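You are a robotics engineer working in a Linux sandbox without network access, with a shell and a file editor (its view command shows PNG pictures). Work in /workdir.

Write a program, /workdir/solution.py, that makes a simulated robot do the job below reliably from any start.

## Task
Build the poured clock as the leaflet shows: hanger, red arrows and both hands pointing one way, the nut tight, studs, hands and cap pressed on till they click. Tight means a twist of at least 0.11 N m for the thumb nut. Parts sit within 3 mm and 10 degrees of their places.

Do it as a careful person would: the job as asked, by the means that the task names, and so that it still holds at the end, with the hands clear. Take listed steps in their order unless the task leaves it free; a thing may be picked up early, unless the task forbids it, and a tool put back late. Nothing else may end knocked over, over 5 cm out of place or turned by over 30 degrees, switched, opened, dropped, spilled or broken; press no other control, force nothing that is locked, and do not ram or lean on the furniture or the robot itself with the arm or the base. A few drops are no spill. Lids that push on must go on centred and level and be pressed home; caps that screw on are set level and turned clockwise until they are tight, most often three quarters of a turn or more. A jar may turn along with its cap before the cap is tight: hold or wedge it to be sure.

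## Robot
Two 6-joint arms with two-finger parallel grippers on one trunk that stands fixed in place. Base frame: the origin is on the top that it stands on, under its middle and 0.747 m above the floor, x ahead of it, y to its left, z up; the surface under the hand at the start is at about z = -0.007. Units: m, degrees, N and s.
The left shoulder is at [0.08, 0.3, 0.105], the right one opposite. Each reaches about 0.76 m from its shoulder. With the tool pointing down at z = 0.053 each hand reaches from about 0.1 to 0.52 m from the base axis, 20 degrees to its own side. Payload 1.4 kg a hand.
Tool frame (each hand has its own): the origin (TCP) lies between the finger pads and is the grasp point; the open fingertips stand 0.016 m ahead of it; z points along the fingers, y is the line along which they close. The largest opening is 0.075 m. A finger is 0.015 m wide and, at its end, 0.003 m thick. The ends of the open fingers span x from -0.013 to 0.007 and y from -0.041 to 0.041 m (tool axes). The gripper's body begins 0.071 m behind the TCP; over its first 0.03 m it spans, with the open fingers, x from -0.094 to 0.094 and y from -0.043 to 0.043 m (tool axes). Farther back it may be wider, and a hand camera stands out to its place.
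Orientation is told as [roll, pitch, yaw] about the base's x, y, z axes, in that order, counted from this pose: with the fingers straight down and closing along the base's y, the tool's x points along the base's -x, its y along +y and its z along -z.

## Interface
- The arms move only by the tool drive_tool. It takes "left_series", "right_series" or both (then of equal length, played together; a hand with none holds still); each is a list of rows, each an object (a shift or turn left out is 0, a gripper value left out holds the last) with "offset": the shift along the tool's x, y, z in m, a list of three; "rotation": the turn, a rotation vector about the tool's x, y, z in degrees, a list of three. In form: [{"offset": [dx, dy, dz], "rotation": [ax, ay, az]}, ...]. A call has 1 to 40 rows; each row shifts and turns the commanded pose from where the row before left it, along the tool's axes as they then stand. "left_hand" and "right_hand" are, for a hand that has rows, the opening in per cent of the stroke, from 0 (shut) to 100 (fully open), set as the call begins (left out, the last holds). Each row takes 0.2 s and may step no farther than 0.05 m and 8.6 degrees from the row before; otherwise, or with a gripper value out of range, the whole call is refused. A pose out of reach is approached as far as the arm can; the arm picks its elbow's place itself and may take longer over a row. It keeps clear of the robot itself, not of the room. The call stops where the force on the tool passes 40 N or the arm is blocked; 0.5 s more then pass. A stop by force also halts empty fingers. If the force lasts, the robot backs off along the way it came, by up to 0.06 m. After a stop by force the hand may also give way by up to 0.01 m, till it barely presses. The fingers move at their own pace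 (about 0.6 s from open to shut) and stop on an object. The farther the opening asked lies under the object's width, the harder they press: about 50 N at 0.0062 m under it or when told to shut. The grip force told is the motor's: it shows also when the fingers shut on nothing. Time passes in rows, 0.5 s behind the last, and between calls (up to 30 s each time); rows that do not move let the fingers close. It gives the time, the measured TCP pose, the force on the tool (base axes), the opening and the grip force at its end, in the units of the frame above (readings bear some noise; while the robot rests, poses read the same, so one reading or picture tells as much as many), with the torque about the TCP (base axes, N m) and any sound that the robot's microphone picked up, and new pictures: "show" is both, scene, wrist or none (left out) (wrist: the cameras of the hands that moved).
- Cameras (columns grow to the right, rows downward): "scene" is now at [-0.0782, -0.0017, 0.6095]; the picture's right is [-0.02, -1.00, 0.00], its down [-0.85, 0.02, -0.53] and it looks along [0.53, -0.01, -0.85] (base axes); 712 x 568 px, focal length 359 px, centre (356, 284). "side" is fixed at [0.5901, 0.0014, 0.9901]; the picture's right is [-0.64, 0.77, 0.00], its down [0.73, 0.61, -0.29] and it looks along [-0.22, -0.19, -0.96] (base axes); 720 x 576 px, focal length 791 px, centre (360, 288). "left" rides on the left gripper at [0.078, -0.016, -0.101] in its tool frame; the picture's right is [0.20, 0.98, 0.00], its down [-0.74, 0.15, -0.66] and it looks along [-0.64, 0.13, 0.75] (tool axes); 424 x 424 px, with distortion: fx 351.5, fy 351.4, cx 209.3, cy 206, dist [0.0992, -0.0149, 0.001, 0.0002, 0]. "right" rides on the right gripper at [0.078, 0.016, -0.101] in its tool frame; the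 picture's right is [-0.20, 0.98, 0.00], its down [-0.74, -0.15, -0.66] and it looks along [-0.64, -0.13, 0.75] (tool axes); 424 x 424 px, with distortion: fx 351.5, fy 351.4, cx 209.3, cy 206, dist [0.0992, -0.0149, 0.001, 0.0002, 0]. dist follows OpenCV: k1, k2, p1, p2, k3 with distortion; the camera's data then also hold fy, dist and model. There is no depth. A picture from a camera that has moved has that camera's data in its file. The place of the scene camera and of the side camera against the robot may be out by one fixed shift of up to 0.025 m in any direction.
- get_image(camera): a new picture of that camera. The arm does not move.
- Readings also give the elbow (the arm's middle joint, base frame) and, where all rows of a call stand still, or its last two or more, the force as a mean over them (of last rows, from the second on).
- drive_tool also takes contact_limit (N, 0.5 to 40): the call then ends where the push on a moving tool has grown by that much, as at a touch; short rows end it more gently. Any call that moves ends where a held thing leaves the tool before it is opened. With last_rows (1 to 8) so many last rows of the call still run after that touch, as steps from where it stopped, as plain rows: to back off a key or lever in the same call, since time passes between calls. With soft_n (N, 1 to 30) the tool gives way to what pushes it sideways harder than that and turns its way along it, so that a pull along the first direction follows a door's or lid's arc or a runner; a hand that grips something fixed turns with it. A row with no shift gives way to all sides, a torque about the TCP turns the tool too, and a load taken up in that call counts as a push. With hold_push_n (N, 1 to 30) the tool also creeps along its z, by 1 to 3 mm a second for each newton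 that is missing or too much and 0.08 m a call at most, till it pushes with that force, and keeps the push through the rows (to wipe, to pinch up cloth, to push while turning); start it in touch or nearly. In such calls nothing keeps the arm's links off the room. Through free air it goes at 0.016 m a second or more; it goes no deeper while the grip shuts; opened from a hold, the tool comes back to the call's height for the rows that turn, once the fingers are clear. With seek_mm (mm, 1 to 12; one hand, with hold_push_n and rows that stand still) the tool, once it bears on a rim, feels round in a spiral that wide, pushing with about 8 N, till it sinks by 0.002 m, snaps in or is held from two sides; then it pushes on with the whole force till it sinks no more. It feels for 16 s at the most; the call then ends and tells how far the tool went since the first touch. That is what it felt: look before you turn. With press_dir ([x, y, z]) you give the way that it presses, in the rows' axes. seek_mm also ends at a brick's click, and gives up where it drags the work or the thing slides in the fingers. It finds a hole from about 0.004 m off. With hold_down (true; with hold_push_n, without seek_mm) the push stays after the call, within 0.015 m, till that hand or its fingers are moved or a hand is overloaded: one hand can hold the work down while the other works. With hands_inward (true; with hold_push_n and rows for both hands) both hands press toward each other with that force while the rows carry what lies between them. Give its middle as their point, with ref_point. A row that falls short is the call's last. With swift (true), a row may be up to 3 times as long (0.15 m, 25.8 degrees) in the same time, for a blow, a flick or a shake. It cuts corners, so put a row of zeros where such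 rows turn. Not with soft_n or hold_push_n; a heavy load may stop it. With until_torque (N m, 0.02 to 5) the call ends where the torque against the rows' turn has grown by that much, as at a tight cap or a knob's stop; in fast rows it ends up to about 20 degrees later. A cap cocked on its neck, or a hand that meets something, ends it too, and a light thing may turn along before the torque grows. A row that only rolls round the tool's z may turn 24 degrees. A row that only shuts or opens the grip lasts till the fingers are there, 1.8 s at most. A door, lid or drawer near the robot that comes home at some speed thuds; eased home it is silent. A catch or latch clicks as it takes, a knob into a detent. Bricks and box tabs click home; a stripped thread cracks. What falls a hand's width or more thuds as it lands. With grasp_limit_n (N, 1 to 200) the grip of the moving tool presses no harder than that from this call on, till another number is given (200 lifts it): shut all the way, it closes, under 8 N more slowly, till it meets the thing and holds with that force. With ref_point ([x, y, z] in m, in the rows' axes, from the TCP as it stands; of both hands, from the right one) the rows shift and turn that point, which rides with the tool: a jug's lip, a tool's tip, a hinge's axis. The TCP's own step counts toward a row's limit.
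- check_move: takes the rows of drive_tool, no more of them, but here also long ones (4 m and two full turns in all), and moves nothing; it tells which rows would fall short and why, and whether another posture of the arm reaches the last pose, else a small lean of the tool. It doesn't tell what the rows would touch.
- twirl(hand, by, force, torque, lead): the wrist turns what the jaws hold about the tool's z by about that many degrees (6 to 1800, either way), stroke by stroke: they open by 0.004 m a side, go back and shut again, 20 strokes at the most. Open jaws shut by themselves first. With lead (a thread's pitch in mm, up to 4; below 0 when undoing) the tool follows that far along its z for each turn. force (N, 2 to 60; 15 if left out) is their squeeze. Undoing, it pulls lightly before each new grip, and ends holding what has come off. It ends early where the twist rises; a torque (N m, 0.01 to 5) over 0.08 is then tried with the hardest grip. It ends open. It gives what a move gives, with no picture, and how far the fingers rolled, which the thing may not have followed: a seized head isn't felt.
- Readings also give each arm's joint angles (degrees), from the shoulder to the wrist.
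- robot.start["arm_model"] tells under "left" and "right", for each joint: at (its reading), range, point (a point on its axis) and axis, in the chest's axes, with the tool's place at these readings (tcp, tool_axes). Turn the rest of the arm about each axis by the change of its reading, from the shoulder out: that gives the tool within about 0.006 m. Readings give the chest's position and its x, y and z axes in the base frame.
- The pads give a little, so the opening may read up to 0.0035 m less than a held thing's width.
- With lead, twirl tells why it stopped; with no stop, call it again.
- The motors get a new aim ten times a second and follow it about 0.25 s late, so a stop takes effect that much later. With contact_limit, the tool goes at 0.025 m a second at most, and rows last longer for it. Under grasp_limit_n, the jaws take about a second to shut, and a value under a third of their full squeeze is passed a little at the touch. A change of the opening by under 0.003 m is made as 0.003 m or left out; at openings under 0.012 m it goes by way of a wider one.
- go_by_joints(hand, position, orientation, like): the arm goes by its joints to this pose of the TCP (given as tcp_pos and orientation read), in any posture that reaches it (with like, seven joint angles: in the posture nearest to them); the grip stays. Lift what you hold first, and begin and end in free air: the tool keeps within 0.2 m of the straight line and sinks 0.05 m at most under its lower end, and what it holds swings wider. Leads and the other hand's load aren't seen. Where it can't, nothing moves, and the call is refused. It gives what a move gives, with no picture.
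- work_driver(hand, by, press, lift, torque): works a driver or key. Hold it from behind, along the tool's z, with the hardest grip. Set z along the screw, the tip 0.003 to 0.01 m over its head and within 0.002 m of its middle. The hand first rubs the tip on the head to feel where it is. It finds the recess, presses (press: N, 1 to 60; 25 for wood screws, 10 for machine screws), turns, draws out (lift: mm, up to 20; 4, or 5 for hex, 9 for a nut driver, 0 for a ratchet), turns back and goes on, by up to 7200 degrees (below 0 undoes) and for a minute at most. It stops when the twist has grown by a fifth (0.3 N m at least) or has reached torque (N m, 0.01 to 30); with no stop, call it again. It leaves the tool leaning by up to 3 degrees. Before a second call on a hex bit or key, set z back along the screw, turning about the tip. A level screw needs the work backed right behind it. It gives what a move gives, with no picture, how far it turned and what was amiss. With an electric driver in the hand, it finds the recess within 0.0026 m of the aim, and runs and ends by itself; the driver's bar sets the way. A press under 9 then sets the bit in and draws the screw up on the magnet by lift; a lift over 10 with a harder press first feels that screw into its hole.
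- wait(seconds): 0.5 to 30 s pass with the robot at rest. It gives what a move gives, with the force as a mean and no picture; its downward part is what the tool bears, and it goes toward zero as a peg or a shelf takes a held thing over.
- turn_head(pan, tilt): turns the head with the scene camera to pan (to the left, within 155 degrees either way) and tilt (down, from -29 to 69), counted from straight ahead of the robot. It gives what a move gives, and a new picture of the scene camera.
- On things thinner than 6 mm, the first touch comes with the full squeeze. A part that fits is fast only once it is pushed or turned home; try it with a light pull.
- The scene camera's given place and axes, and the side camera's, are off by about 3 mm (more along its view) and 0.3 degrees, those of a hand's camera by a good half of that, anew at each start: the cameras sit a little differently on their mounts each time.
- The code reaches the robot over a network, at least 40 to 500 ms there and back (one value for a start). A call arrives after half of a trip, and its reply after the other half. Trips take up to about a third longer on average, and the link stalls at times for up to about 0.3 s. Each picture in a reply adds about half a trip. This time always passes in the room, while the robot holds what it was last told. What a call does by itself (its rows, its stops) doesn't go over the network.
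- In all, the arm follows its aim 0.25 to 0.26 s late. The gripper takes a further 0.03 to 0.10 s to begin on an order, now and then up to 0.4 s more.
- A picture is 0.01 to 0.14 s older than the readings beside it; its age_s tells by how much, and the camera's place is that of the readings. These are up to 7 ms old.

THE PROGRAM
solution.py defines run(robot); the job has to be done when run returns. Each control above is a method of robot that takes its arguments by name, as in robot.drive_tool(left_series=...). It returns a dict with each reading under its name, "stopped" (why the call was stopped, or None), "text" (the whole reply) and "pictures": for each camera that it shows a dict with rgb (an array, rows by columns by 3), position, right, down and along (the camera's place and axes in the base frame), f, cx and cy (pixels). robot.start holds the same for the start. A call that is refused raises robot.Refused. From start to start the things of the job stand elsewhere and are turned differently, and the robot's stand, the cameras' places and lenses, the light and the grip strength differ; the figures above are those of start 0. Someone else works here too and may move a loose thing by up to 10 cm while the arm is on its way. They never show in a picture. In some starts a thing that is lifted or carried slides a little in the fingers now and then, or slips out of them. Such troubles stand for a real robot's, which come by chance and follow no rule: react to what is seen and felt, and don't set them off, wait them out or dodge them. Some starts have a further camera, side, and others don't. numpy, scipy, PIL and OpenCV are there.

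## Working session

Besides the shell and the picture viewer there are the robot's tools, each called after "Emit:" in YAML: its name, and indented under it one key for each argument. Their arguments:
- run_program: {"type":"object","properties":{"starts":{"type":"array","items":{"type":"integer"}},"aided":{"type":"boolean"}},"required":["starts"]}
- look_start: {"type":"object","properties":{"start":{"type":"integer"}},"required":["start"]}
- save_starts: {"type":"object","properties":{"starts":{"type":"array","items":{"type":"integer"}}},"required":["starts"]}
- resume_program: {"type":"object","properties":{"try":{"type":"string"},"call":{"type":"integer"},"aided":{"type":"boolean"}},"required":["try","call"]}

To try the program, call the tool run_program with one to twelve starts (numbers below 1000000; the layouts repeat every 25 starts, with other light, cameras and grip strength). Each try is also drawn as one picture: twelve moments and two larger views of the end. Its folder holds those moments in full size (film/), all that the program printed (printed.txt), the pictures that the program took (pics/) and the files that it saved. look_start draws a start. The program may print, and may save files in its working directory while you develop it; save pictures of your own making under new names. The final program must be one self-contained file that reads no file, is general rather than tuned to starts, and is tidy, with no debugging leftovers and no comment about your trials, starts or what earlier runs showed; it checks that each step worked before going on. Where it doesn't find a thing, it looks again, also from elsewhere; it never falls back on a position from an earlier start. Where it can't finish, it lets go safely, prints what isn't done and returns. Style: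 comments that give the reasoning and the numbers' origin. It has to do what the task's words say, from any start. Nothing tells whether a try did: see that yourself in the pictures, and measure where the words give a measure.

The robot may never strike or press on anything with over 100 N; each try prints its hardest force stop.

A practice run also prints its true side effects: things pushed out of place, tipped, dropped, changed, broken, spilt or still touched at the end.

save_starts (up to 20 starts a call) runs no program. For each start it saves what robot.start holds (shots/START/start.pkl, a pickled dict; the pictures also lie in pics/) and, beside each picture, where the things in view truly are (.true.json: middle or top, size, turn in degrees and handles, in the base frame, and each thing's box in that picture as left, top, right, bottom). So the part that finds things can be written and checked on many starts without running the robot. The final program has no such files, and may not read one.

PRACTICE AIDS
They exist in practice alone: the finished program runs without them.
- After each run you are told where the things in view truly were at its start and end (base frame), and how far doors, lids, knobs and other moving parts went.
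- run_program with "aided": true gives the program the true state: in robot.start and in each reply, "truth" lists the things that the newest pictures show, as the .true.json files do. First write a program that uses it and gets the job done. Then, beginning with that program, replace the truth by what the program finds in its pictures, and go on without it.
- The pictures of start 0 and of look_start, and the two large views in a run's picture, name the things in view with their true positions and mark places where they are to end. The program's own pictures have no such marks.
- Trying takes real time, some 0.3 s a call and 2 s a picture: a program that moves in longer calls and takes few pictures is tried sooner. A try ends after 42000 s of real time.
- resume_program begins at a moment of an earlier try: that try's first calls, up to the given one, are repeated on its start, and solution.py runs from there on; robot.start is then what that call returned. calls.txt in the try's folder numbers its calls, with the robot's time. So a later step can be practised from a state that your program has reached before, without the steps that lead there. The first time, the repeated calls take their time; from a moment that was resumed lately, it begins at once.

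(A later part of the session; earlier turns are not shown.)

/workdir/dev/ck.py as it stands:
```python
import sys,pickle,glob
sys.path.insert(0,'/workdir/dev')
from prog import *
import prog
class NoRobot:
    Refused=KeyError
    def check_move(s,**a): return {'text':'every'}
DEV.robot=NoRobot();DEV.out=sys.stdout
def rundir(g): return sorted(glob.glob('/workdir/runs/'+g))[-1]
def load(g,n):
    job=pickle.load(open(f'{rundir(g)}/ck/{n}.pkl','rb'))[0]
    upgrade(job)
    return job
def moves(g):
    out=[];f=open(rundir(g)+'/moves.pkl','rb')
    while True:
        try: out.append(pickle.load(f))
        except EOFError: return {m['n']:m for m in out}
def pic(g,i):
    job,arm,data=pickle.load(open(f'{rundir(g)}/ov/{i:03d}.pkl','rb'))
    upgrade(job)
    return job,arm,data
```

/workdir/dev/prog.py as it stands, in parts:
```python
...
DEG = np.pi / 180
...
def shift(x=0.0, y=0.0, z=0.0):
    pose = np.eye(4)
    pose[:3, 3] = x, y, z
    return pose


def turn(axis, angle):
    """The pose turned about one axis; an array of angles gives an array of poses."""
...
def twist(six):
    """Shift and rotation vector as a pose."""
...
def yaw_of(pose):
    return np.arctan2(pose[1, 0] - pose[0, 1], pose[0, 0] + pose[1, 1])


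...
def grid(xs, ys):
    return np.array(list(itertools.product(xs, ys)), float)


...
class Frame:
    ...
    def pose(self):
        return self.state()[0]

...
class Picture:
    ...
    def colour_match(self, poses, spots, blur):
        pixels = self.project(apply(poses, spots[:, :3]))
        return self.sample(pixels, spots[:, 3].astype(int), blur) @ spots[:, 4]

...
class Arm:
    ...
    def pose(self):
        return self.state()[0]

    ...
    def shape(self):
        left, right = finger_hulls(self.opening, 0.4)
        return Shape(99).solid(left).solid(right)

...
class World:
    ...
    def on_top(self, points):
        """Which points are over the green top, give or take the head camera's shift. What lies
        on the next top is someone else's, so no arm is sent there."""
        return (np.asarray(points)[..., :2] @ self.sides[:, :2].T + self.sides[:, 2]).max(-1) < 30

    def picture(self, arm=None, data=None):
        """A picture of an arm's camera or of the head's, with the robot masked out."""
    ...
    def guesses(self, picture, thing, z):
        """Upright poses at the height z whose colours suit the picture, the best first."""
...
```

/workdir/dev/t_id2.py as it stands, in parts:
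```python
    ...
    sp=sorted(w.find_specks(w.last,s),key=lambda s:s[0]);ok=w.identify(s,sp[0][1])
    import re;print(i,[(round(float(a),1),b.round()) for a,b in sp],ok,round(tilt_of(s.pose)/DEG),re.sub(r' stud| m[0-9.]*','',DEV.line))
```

```bash
cd /workdir/runs; grep -n "==\|TROUBLE" 094_start164/log.txt | cut -c1-150; grep -m1 -B42 -A40 TROUBLE 094_start164/log.txt | cut -c1-220
```

```text
126:== surveyed call 156 real 260s cpu 27s
141:== held movement call 170 real 274s cpu 28s
161:== put movement call 184 real 300s cpu 29s
178:== held hanger call 195 real 318s cpu 31s
212:== put hanger call 216 real 377s cpu 33s
230:== held rubber washer call 234 real 400s cpu 34s
258:== put rubber washer call 254 real 442s cpu 37s
279:== held dial call 271 real 467s cpu 38s
303:== put dial call 293 real 504s cpu 40s
323:== held dial call 308 real 527s cpu 41s
347:== put dial call 330 real 580s cpu 43s
371:== held dial call 347 real 606s cpu 45s
400:TROUBLE the right arm fell short: the arm would meet the robot's body
401:== trouble call 371 real 683s cpu 48s
507:TROUBLE the dial is nowhere to be seen
508:== trouble call 516 real 879s cpu 69s
561:TROUBLE the dial is nowhere to be seen
562:== trouble call 586 real 971s cpu 78s
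615:TROUBLE the dial is nowhere to be seen
616:== trouble call 656 real 1064s cpu 88s
  c338 r 4r at [284.7 261.2  42.3] lag [-0.3  2.2 -3.1] F [-2. -2. -1.] op 31.6   
   p127:  dial(165 0.93 0.7 m1.0) puck(26 0.92 0.5 m1.7)
   miss [ 0.48  0.07 -2.35]
  c340 r 2r at [286.2 261.3  41.5] lag [-1.   1.2 -3.7] F [-1. -2. -0.] op 31.6   
   p128:  dial(163 0.93 0.7 m0.5) puck(25 0.88 0.5 m0.5)
   miss [-0.39 -0.77 -1.85]
  c342 r 3r at [286.2 264.2  59.1] lag [-1.4  1.5  6.2] F [ 2.  2. -1.] op 13.6 {'right_hand': 18.666666666666668}  
  c343 r 3r at [284.6 264.5  67.1] lag [-0.7  2.  10.6] F [-2. -1. -2.] op 4.6 {'grasp_limit_n': 200, 'right_hand': 0.0}  
  c344 r 3r at [285.5 264.6  68.4] lag [-0.8  0.6  5.5] F [ 1.  1. -2.] op 4.6 {'grasp_limit_n': 200, 'right_hand': 0.0}  
  c345 r 5r at [286.6 264.4  90.6] lag [-1.3  1.2 13. ] F [-0. -0. -2.] op 4.6   
   p129:  hold(355 0.95 0.9 m2.5) boar(213 0.98 0.9 m2.3) dial(175 0.72 0.7 m1.0) dial(181 0.70 0.7 m0.9)
   p130:  puck(111 0.69 0.7 m2.1) puck(112 0.75 0.6 m1.4) dial(90 0.98 0.0 m0.8)
   TRUE dial [264. 325.  66.] z [33. 99.] yaw 92.0 tilt 19 | est [257.4 323.8  69.6] yaw 93.0 tilt 18.7
== held dial call 347 real 606s cpu 45s
  c350 r 14r at [228.4  49.6  99.9] lag [-1.3  1.7  5.8] F [1. 0. 0.] op 4.6   
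   p131:  dial(201 0.75 0.9 m1.2) dial(204 0.75 0.9 m1.0) hold(198 0.91 0.9 m2.3) boar(110 0.92 0.9 m1.6)
   p132:  hold(241 0.85 0.4 m2.6) hold(243 0.84 0.4 m0.5) move(125 0.76 0.6 m0.5) move(125 0.76 0.6 m0.5) dial(92 0.85 0.0 m1.0) hang!(72 0.58 0.1 m1.1) hang(83 0.65 0.1 m2.2) rubb!(58 0.74 0.2 m1.6) rubb(58 0.84 0.2 m1.
  c353 r 3r at [224.8  50.8  83.3] lag [0.7 1.5 7.1] F [ 0. -0.  2.] op 4.6   
   p133:  dial(199 0.75 0.8 m0.9) dial(190 0.75 0.8 m0.8) boar(186 0.92 0.9 m0.6) hold(163 0.82 0.9 m0.4) hold(166 0.81 0.9 m0.1)
   p134:  hold(234 0.82 0.4 m0.9) hold(245 0.85 0.4 m0.4) move(113 0.70 0.5 m0.7) move(113 0.67 0.5 m0.5) dial(91 0.84 0.1 m0.6) hang!(75 0.47 0.1 m1.5) hang(81 0.65 0.1 m2.8) rubb(57 0.82 0.0 m1.9) rubb!(57 0.84 -0.1 m1
   miss [0.3  0.52 0.52]
  c356 r 5r at [224.8  50.5  74.4] lag [0.7 1.5 6.4] F [1. 0. 0.] op 4.6   
   p135:  boar(206 0.91 0.9 m0.1) dial(203 0.72 0.8 m0.4) dial(196 0.75 0.8 m0.8) hold(156 0.83 0.9 m0.2)
   p136:  hold(217 0.82 0.3 m0.9) hold(217 0.80 0.3 m0.9) move(95 0.81 0.7 m0.8) move(95 0.79 0.7 m0.7) dial(91 0.78 0.1 m0.3) hang!(73 0.55 0.1 m0.9) hang(83 0.67 0.1 m2.3) rubb(58 0.95 0.2 m1.5)
   off [-0.84 -0.32 31.07]
  c359 r 5r at [224.2  50.5  64.4] lag [1.3 1.7 7. ] F [1. 0. 2.] op 4.6   
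   p137:  dial(193 0.75 0.8 m0.7) dial(191 0.72 0.9 m0.5) boar(192 0.88 0.9 m0.7) hold(160 0.89 0.9 m0.2)
   p138:  hold(163 0.70 0.5 m0.9) hold(168 0.76 0.5 m0.9) move(85 0.80 0.9 m2.0) move(85 0.75 0.9 m1.3) dial(90 0.79 0.1 m0.5) hang!(64 0.59 0.1 m0.6) hang!(70 0.60 0.1 m1.9) rubb(50 0.78 0.2 m1.0) rubb(50 0.84 0.2 m0.9)
   off [-1.05 -0.84 20.86]
  c362 r 5r at [225.7  52.4  59.7] lag [1.1 2.2 4.7] F [ 0. -1.  1.] op 4.6   
   p139:  dial(191 0.74 0.8 m0.3) dial(188 0.76 0.8 m0.5) hold(157 0.89 0.9 m0.1) boar(152 0.84 0.9 m0.2)
   p140:  hold(144 0.69 0.6 m0.6) hold(144 0.66 0.6 m0.5) move!(90 0.60 0.8 m1.6) move(90 0.73 0.9 m1.9) dial(90 0.77 0.1 m0.4) hang(68 0.71 0.1 m0.6) hang(77 0.65 0.1 m1.1) rubb!(52 0.69 0.2 m1.0) rubb(52 0.83 0.2 m1.2)
   off [ 0.29  1.81 17.55]
  c365 r 13r at [224.6  51.1  52.5] lag [ -3.6  -8.1 -26.2] F [-0.  0.  5.] op 4.6   
   off ~
   p141:  dial(196 0.75 0.9 m2.0) dial(175 0.71 0.9 m1.3) hold(167 0.88 0.8 m1.1) boar(145 0.83 0.8 m0.2)
   p142:  hold(117 0.77 0.5 m2.5) hold(115 0.72 0.5 m0.4) dial(89 0.69 0.2 m0.5) move!(65 0.62 0.9 m2.4) move(65 0.69 0.9 m1.8) hang!(42 0.64 0.1 m1.5) hang!(43 0.70 0.1 m1.4) rubb!(30 0.53 -0.7 m0.9)
   off [0.19 0.42 9.86]
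  c368 r 3r at [221.8  43.7  28.6] lag [ -2.1  -4.1 -10.7] F [ 0. -1.  2.] op 28.6 {'right_hand': 38.666666666666664}  
  c369 r 8r at [204.   27.5  28.8] lag [-10.7 -12.1  -3.3] F [ 0.  1. -1.] op 28.6   {'right hand out of reach, approached as far as the arm can': "row 5 (row 5: the arm would meet the robot's body; short by 0.003 m and 
  c370 r 3r at [204.   27.5  28.8] lag [-10.7 -12.1  -3.4] F [ 1.  0. -0.] op 28.6   {'right hand out of reach, approached as far as the arm can': "row 1 (row 1: the arm would meet the robot's body; short by 0.01 m and 1
  c371 r 2r at [204.   27.5  28.8] lag [-10.7 -12.2  -3.3] F [ 1.  1. -0.] op 28.6   {'right hand out of reach, approached as far as the arm can': "row 1 (row 1: the arm would meet the robot's body; short by 0.015 m and 
TROUBLE the right arm fell short: the arm would meet the robot's body
== trouble call 371 real 683s cpu 48s
  c372 r 3r at [205.   28.8  34.1] lag [-1.  -2.5 -6.4] F [-0.  0.  1.] op 40.5 {'right_hand': 54.13333333333333}  
  c373 r 8r at [205.   28.8  34.1] lag [-28.6 -28.2 -19.5] F [1. 1. 1.] op 40.5   {'right hand out of reach, approached as far as the arm can': "row 1 (row 1: the arm would meet the robot's body; short by 0.008 m and 2.0
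  c374 r 7r at [205.   28.8  34.1] lag [-28.6 -28.3 -19.5] F [1. 1. 1.] op 40.5   {'right hand out of reach, approached as far as the arm can': "row 1 (row 1: the arm would meet the robot's body; short by 0.013 m and 2.0
  c375 r 6r at [205.   28.8  34.1] lag [-28.6 -28.3 -19.5] F [ 1. -0.  1.] op 40.5   {'right hand out of reach, approached as far as the arm can': "row 1 (row 1: the arm would meet the robot's body; short by 0.017 m and 
  c376 r 3r at [211.   42.4  33.5] lag [ -2.9  -3.6 -15.1] F [-1. -0.  2.] op 40.5   
  route crowding 143.3 rows 27.9
  route crowding 105.5 rows 33.6
  c378 r 34r at [ 274.6 -279.8  400.7] lag [ -9.2 -18.9  -4.6] F [-1.  2. -3.] op 40.6   
  c380 r 16r at [220.2  53.6 122.3] lag [ 0.3 -1.4 10.6] F [-1. -1.  0.] op 74.6 {'right_hand': 100.0}  
   p143:  dial!(355 0.25 0.1 m1.5) dial!(352 0.25 0.1 m1.5) hold(191 0.85 0.8 m0.7) puck(36 0.92 0.9 m2.8) cap(29 1.00 1.0 m1.2) move!(24 0.25 -0.9 m0.9)
  c383 r 5r at [204.6  24.1 110.1] lag [0.7 0.1 1.4] F [2. 1. 1.] op 74.6 {'right_hand': 100.0}  
   p144:  hold(248 0.92 0.9 m0.6) dial!(236 0.25 0.2 m0.6) dial!(247 0.27 0.2 m1.2) move!(32 0.62 0.5 m1.6) move(32 0.88 0.5 m1.6) puck(33 1.00 0.9 m1.5) cap(25 1.00 0.8 m0.8)
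  c386 r 14r at [ 268.7 -300.1  394.4] lag [-3.8 -0.1  2.2] F [-1.  1. -3.] op 74.6   
  c388 l 12r at [252.6 158.6 150.1] lag [-0.6 -0.9 -2.3] F [ 1. -0.  1.] op 74.8 {'left_hand': 100.0}  
   p145:  dial!(333 0.16 0.2 m2.5) dial!(333 0.15 0.2 m1.9) hold(134 0.66 0.9 m0.7) hold!(110 0.44 0.8 m0.8) boar(50 0.98 0.7 m1.0) cap(24 1.00 1.0 m1.4) move!(18 0.44 0.5 m1.1)
  c391 l 10r at [269.6 297.7 379.1] lag [-2.9  1.5  2.8] F [1. 0. 3.] op 74.8   
  c393 r 17r at [205.5  70.8 136.8] lag [-1.8  1.9 -0.7] F [ 0. -0. -0.] op 74.6 {'right_hand': 100.0}  
   p146:  dial!(366 0.22 0.2 m1.9) dial!(365 0.25 0.2 m1.3) hold(141 0.92 0.8 m0.6) move!(24 0.46 -0.4 m1.4) puck!(20 0.70 0.5 m0.9)
  c396 r 5r at [257.3  72.8 109.2] lag [ 0.7 -0.9  0.3] F [-1. -3. -0.] op 74.6 {'right_hand': 100.0}  
   p147:  puck(21 0.76 0.8 m0.9) hold!(71 0.45 0.6 m1.7) hold!(50 0.15 0.4 m0.4) hold!(162 0.19 0.1 m0.5) hold!(72 0.46 0.6 m0.5)
  c399 r 8r at [154.6 -40.8 210. ] lag [-0.8 -1.3  0.1] F [1. 0. 0.] op 74.6 {'right_hand': 100.0}  
   p148:  puck(55 0.98 0.9 m0.5) cap(18 1.00 0.9 m1.7) hold(285 0.81 0.8 m0.3)=3.44 hold!(231 0.57 0.5 m0.3) hold!(252 0.51 0.6 m0.4) hold(238 0.56 0.8 m0.5)=2.00
  c402 r 6r at [220.   53.3 135. ] lag [ 3.3 -0.2  1.2] F [-0. -1. -1.] op 74.6 {'right_hand': 100.0}  
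   p149:  dial!(390 0.23 0.1 m2.4) dial!(385 0.21 0.2 m2.1) hold(180 0.88 0.8 m1.1) puck(39 0.82 0.9 m0.8) cap(26 1.00 0.9 m0.9) move!(18 0.50 -1.0 m0.4)
  c405 r 5r at [205.3  25.7 111. ] lag [-0.5 -1.3  0.8] F [2. 1. 1.] op 74.6 {'right_hand': 100.0}  
   p150:  hold(246 0.93 0.9 m0.9) dial!(245 0.31 0.1 m0.5) dial!(248 0.30 0.2 m1.5) puck(36 0.69 0.9 m0.9) puck(36 0.69 0.9 m0.3) move!(32 0.50 0.5 m1.2) move(32 0.78 0.5 m1.5) cap(27 1.00 0.8 m1.0)
  c408 r 14r at [ 271.4 -300.8  395.4] lag [-6.5  0.6  1.2] F [ 0. -0.  1.] op 74.6   
  c410 l 12r at [255.7 158.2 146.3] lag [-3.7 -0.4  1.7] F [-0.  1.  2.] op 74.8 {'left_hand': 100.0}  
   p151:  dial!(328 0.14 0.2 m1.9) dial!(339 0.15 0.2 m2.1) hold!(129 0.37 0.8 m2.8) hold(137 0.71 0.8 m1.1) boar!(57 0.51 0.7 m4.2) boar!(55 0.49 0.7 m2.2) cap(22 1.00 1.0 m0.7) move(19 0.95 0.5 m0.6)
   TRUE holder [269. 113.  11.] z [-5. 27.] yaw 23.0 tilt 0 | est [266.2 112.2  11.7] yaw 23.2 tilt 0.1
  c413 l 8r at [218.6 141.7 147.8] lag [-1.6  0.5 -2. ] F [ 1. -1.  1.] op 74.8 {'left_hand': 100.0}  
   p152:  dial!(375 0.13 0.2 m2.7) dial!(362 0.19 0.3 m3.8) hold(165 0.81 0.9 m1.2) hold!(178 0.54 0.9 m1.3) boar(37 0.95 0.7 m0.2) move!(21 0.76 0.5 m0.7) stud(18 1.00 1.0 m0.4) cap(16 1.00 1.0 m0.8)
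  c416 l 5r at [191.4 166.  126.6] lag [-1.  -1.6 -1.8] F [-1. -1.  1.] op 74.8 {'left_hand': 100.0}  
   p153:  dial!(349 0.24 0.2 m2.4) dial!(348 0.23 0.2 m2.0) hold(198 0.76 0.9 m0.5) hold(197 0.68 0.9 m0.6) boar(106 0.97 0.8 m0.8) move!(21 0.57 -0.0 m0.3) cap(18 0.78 0.9 m0.9)
  c419 l 9r at [253.9 157.3 147.3] lag [0.8 1.2 2.3] F [-1. -1. -2.] op 74.8 {'left_hand': 100.0}  
   p154:  dial!(329 0.14 0.2 m1.1) dial!(331 0.18 0.2 m0.9) hold(134 0.74 0.9 m1.6) hold!(104 0.46 0.8 m1.2) boar(54 1.00 0.7 m1.1) cap(22 1.00 1.0 m0.6)
  c422 l 10r at [267.8 296.2 381.7] lag [-0.8  3.1  0.3] F [-0. -0. -3.] op 74.8   
  c424 r 17r at [203.7  70.5 137.1] lag [-0.1  2.6 -1.1] F [ 0. -2. -1.] op 74.6 {'right_hand': 100.0}  
   p155:  dial!(367 0.21 0.1 m0.8) dial!(367 0.22 0.2 m1.5) hold(144 0.92 0.8 m0.3) move!(21 0.43 -0.6 m1.3) puck!(18 0.78 0.5 m0.5)
```

View /workdir/v/a.png

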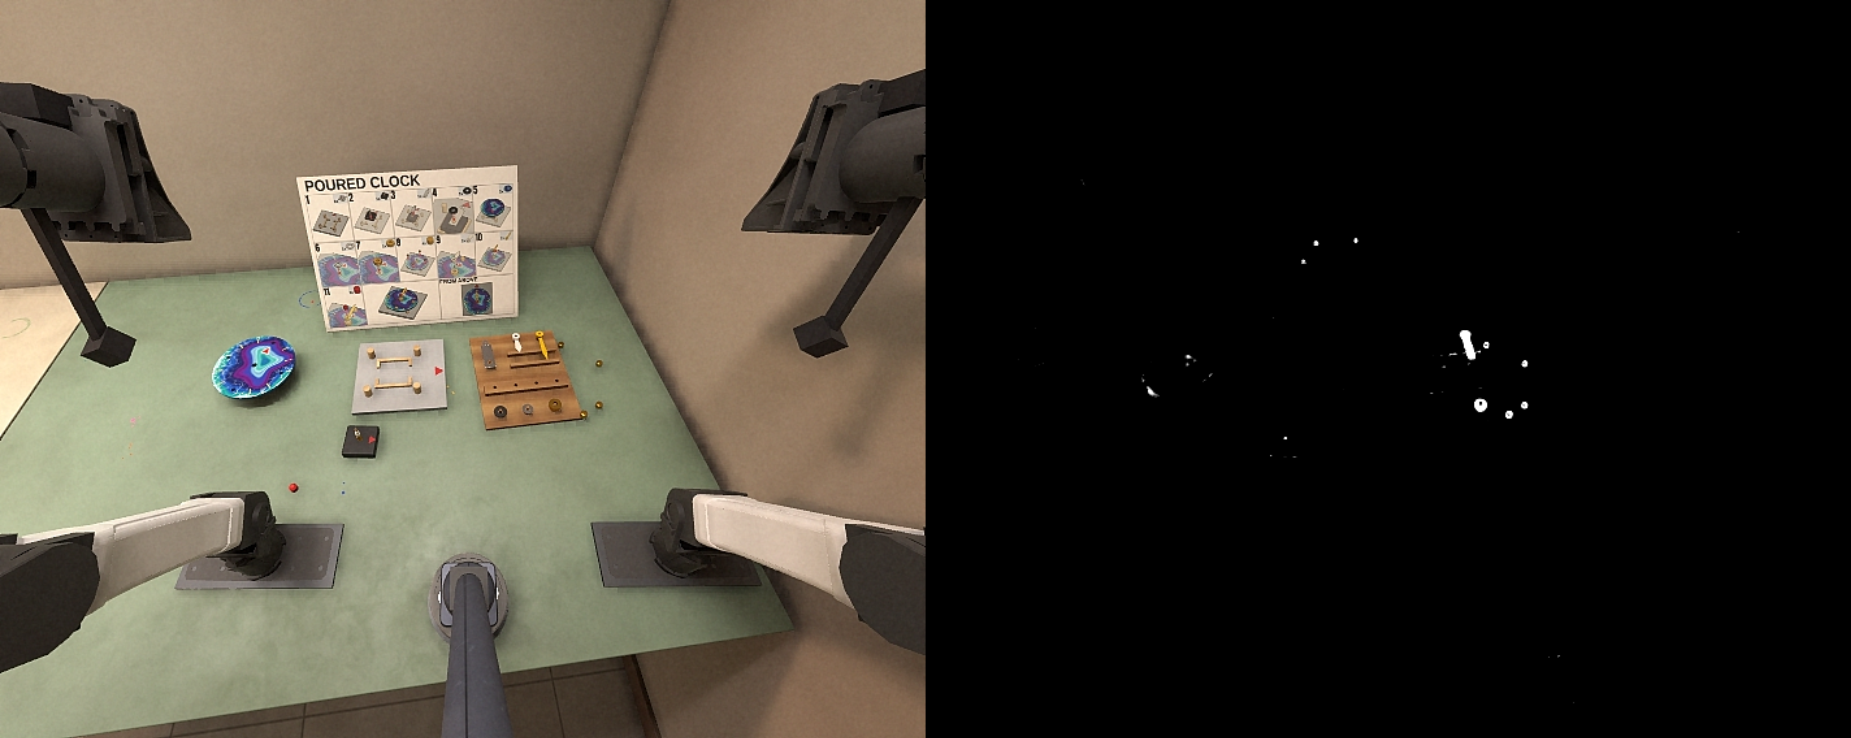

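```bash
cd /workdir/dev; for r in ../runs/094*; do echo -n "${r:17}: "; head -14 $r/log.txt | grep "p[5-8]:" | grep -o "^ *p[0-9]*:\|leaf([^)]*)\(=[0-9.]*\)\?" | tr '\n' ' ' | sed 's/leaf//g; s/  */ /g; s/ m[0-9.]*//g'| cut -c1-300; echo; done; ./E <<'X'
from ck import *
job,arm,data=pic('094_start165',5);p=job.picture(None,data);L=job.kit['leaflet']
view=inv(p.camera.pose);spots=L.shape.spots
for g in job.guesses(p,L,-5): print(g[:2,3],yaw_of(g)/DEG,p.colour_match(view@g,spots,1))
best=max(((p.colour_match(view@shift(x,y,-5)@turn(Z,a*DEG),spots,1),x,y,a) for x in range(560,720,10) for y in range(40,200,10) for a in (-90,-85,-80)));print(best)
for a in range(0,360,45):
    P=twist(np.pad(grid(range(400,900,15),range(-100,400,15)),[(0,0),(0,4)]));m=p.colour_match(view@P@turn(Z,a*DEG),spots,4);print(a,m.max(),P[m.argmax(),:2,3],job.on_top(P[m.argmax(),:3,3]))
X
```

```text
160:  p5: (211 1.00 0.8)=2.85 p6: (227 1.00 0.8)=2.82 p7: (175 1.00 0.8)=2.47 p8: (208 1.00 0.8)=2.85 

161:  p5: (237 1.00 0.8)=2.82 p6: (205 1.00 0.8)=2.81 p7: (178 0.99 0.8)=2.57 p8: (236 1.00 0.8)=2.82 

162:  p5: (223 1.00 0.8)=2.80 p6: (181 1.00 0.8)=2.69 p7: (231 1.00 0.8)=2.68 (134 0.80 0.1)=1.93 p8: (228 1.00 0.8)=2.80 

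163:  p5: (209 0.94 0.9)=2.81 p6: (200 0.99 0.8)=2.75 p7: (215 0.91 0.9)=2.81 p8: (202 1.00 0.9)=2.87 (166 0.62 0.6)=1.95 

164:  p5: (243 1.00 0.8)=2.71 p6: (218 1.00 0.8)=2.72 p7: p8: (217 1.00 0.8)=2.72 

165:  p5: (224 1.00 0.8)=2.87 p6: (237 1.00 0.9)=2.88 p7: (179 1.00 0.8)=2.67 p8: (233 1.00 0.9)=2.88 

166:  p5: (200 1.00 0.9)=2.91 p6: (230 1.00 0.8)=2.83 (193 0.63 0.7)=2.12 p7: (213 1.00 0.9)=2.91 (210 1.00 0.9)=2.91 p8: 

168:  p5: (220 1.00 0.9)=2.89 p6: (232 1.00 0.9)=2.87 p7: (172 1.00 0.8)=2.53 p8: (218 1.00 0.9)=2.89 

169:  p5: (245 1.00 0.8)=2.74 p6: (237 1.00 0.8)=2.84 p7: (153 0.99 0.7)=2.16 p8: (236 1.00 0.8)=2.84 

170:  p5: (209 1.00 0.9)=2.90 p6: (240 1.00 0.8)=2.79 (210 0.57 0.7)=2.04 p7: (198 1.00 0.8)=2.82 p8: (211 1.00 0.9)=2.90 

171:  p5: (223 1.00 0.8)=2.86 p6: (213 1.00 0.9)=2.83 p7: (211 1.00 0.8)=2.70 p8: (224 1.00 0.8)=2.86 

172:  p5: (225 1.00 0.8)=2.86 p6: p7: (221 1.00 0.9)=2.91 (225 1.00 0.9)=2.91 p8: 

[635.95 113.16] -90.00000000000001 1.1066297290230258
[752.21  94.46] 80.0 0.7793789904663156
[676.09  -5.97] -170.0 0.7724228022934958
[538.57  67.42] 115.0 0.7540011876598453
(np.float64(1.0759437929078732), 640, 110, -90)
0 0.6478180877773544 [655. 245.] True
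45 0.6477031241608938 [730.  50.] True
90 0.6855823833474984 [565. 110.] True
135 0.6730094794496627 [595.  95.] True
180 0.6404150556874737 [655. -25.] True
225 0.684368286429853 [640. 200.] True
270 0.9389778407010071 [640. 110.] True
315 0.6831033874470286 [700. 170.] True
```

```bash
cd /workdir/dev; sed -n 7,18p ../runs/094_start165/log.txt | cut -c1-260;  ./E <<'X'
from ck import *
for i in (5,6,7,8,9,10,11,12,15):
    job,arm,data=pic('094_start165',i)
    print(i,'table',job.table.pose[2,3].round(1),'head',job.head.pose[:3,3],Rotation.from_matrix(job.head.pose[:3,:3]).as_rotvec()/DEG,{k:(t.pose[:3,3].round(),round(yaw_of(t.pose)/DEG)) for k,t in job.kit.items() if t.parent is job.table and k in('leaflet','board')},job.on_top(np.array([[408,-268,0],[640,110,0],[121,1285,0]])))
print(job.reference)
X
```

```text
   p5:  hold(246 0.98 0.9 m0.5)=3.49 hold(250 0.74 0.6 m0.5)=2.45 hold(235 0.60 0.6 m0.6)=2.22 hold(241 0.67 0.6 m0.6)=2.29 boar(316 0.93 1.0 m0.6)=3.90 boar(322 0.77 1.0 m0.2)=2.64 boar!(305 0.40 0.8 m0.3) boar!(291 0.46 0.8 m0.4) dial(143 0.75 0.7 m0.7)=2.67
   p6:  leaf(237 1.00 0.9 m0.7)=2.88 leaf!(127 0.45 -0.9 m1.2) leaf!(119 0.36 0.7 m0.8) leaf!(143 0.45 -2.0 m1.7)
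   p7:  leaf(179 1.00 0.8 m0.8)=2.67 leaf!(173 0.39 0.6 m1.5) leaf!(117 0.57 -1.3 m0.7) leaf!(175 0.42 0.6 m0.6)
   p8:  leaf(233 1.00 0.9 m0.5)=2.88 leaf!(133 0.52 -1.0 m1.7) leaf!(123 0.31 0.6 m0.5) leaf!(141 0.43 -2.0 m1.0)
  c13 l 11r at [337.9 159.8 130.3] lag [-0.7 -0.5 -3.2] F [-0.  1.  1.] op 74.6 {'left_hand': 100.0}  
   p9:  hold(413 0.97 0.9 m1.2) boar(32 1.00 0.7 m2.0)
  c15 l 14r at [360.3 -49.2 122.6] lag [-2.4 -2.3 -0.8] F [-1.  2. -1.] op 74.6 {'left_hand': 100.0}  
   p10:  boar(425 0.95 0.9 m2.7) minu(101 0.94 1.0 m1.3) hang(91 0.86 0.3 m1.0) hour(91 0.99 1.0 m1.0) rubb(78 0.99 1.0 m0.3) thum(52 1.00 0.9 m0.5)
  c17 l 27r at [337.9 367.4 159.1] lag [ 0.  -1.6  1.1] F [-0.  1.  0.] op 74.6 {'left_hand': 100.0}  
   p11:  dial(350 0.65 1.0 m4.0) dial(362 0.96 0.9 m1.6)*
  c20 l 17r at [186.9 205.3 128. ] lag [-0.8  0.8 -0.9] F [1. 0. 0.] op 74.6 {'left_hand': 100.0}  
   p12:  hold(415 0.92 1.0 m1.2) move(173 0.97 0.9 m1.5) boar(52 0.98 0.8 m0.6) hang(23 0.78 0.2 m0.7)
5 table -5.0 head [0. 0. 0.] [0. 0. 0.] {} [ True  True  True]
6 table -4.5 head [-0.1  -0.05 -2.77] [-0.18  0.03 -0.03] {'board': (array([ 392., -117.,   -4.]), -83), 'leaflet': (array([636., 100.,  -5.]), -84)} [ True  True  True]
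7 table -4.4 head [-0.01  0.33 -3.16] [-0.17 -0.02  0.01] {'board': (array([ 391., -116.,   -4.]), -83), 'leaflet': (array([640.,  98.,  -4.]), -84)} [ True  True  True]
8 table -4.5 head [-0.49 -0.04 -2.57] [-0.2  -0.08  0.05] {'board': (array([ 391., -116.,   -5.]), -83), 'leaflet': (array([635., 105.,  -5.]), -83)} [ True  True  True]
9 table -4.5 head [-0.33  0.45 -2.63] [-0.19 -0.1   0.06] {'board': (array([ 391., -115.,   -5.]), -83), 'leaflet': (array([639.,  99.,  -4.]), -84)} [ True  True  True]
10 table -5.1 head [-6.55 -0.09 -5.2 ] [-0.17 -0.09  0.03] {'board': (array([ 384., -115.,   -5.]), -83), 'leaflet': (array([632.,  98.,  -5.]), -84)} [ True  True  True]
11 table -7.0 head [-2.68  4.3  -6.82] [-0.13 -0.03  0.14] {'board': (array([ 388., -111.,   -7.]), -83), 'leaflet': (array([636., 102.,  -8.]), -84)} [ True  True  True]
12 table -6.8 head [-3.2   4.22 -6.74] [-0.14 -0.03  0.14] {'board': (array([ 387., -111.,   -7.]), -83), 'leaflet': (array([636., 102.,  -8.]), -84)} [ True  True  True]
15 table -6.5 head [-4.38  6.05 -7.16] [-0.14 -0.05  0.15] {'board': (array([ 385., -109.,   -6.]), -83), 'leaflet': (array([634., 104.,  -8.]), -84)} [ True  True  True]
{'left': [array([-0.08, -0.2 ,  4.92], dtype=float32), array([-0.08, -0.19,  5.04], dtype=float32), array([-0.08, -0.23,  4.91], dtype=float32), array([-0.07, -0.19,  5.05], dtype=float32), array([-0.08, -0.19,  5.08], dtype=float32)], 'right': [array([-0.06, -0.2 ,  4.95], dtype=float32), array([-0.06, -0.18,  5.19], dtype=float32), array([-0.06, -0.21,  4.82], dtype=float32), array([-0.05, -0.18,  5.13], dtype=float32)], 'scene': [array([-0.04, -0.2 ,  5.04], dtype=float32), array([-0.05, -0.21,  5.  ], dtype=float32), array([-0.04, -0.2 ,  5.02], dtype=float32)]}
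```

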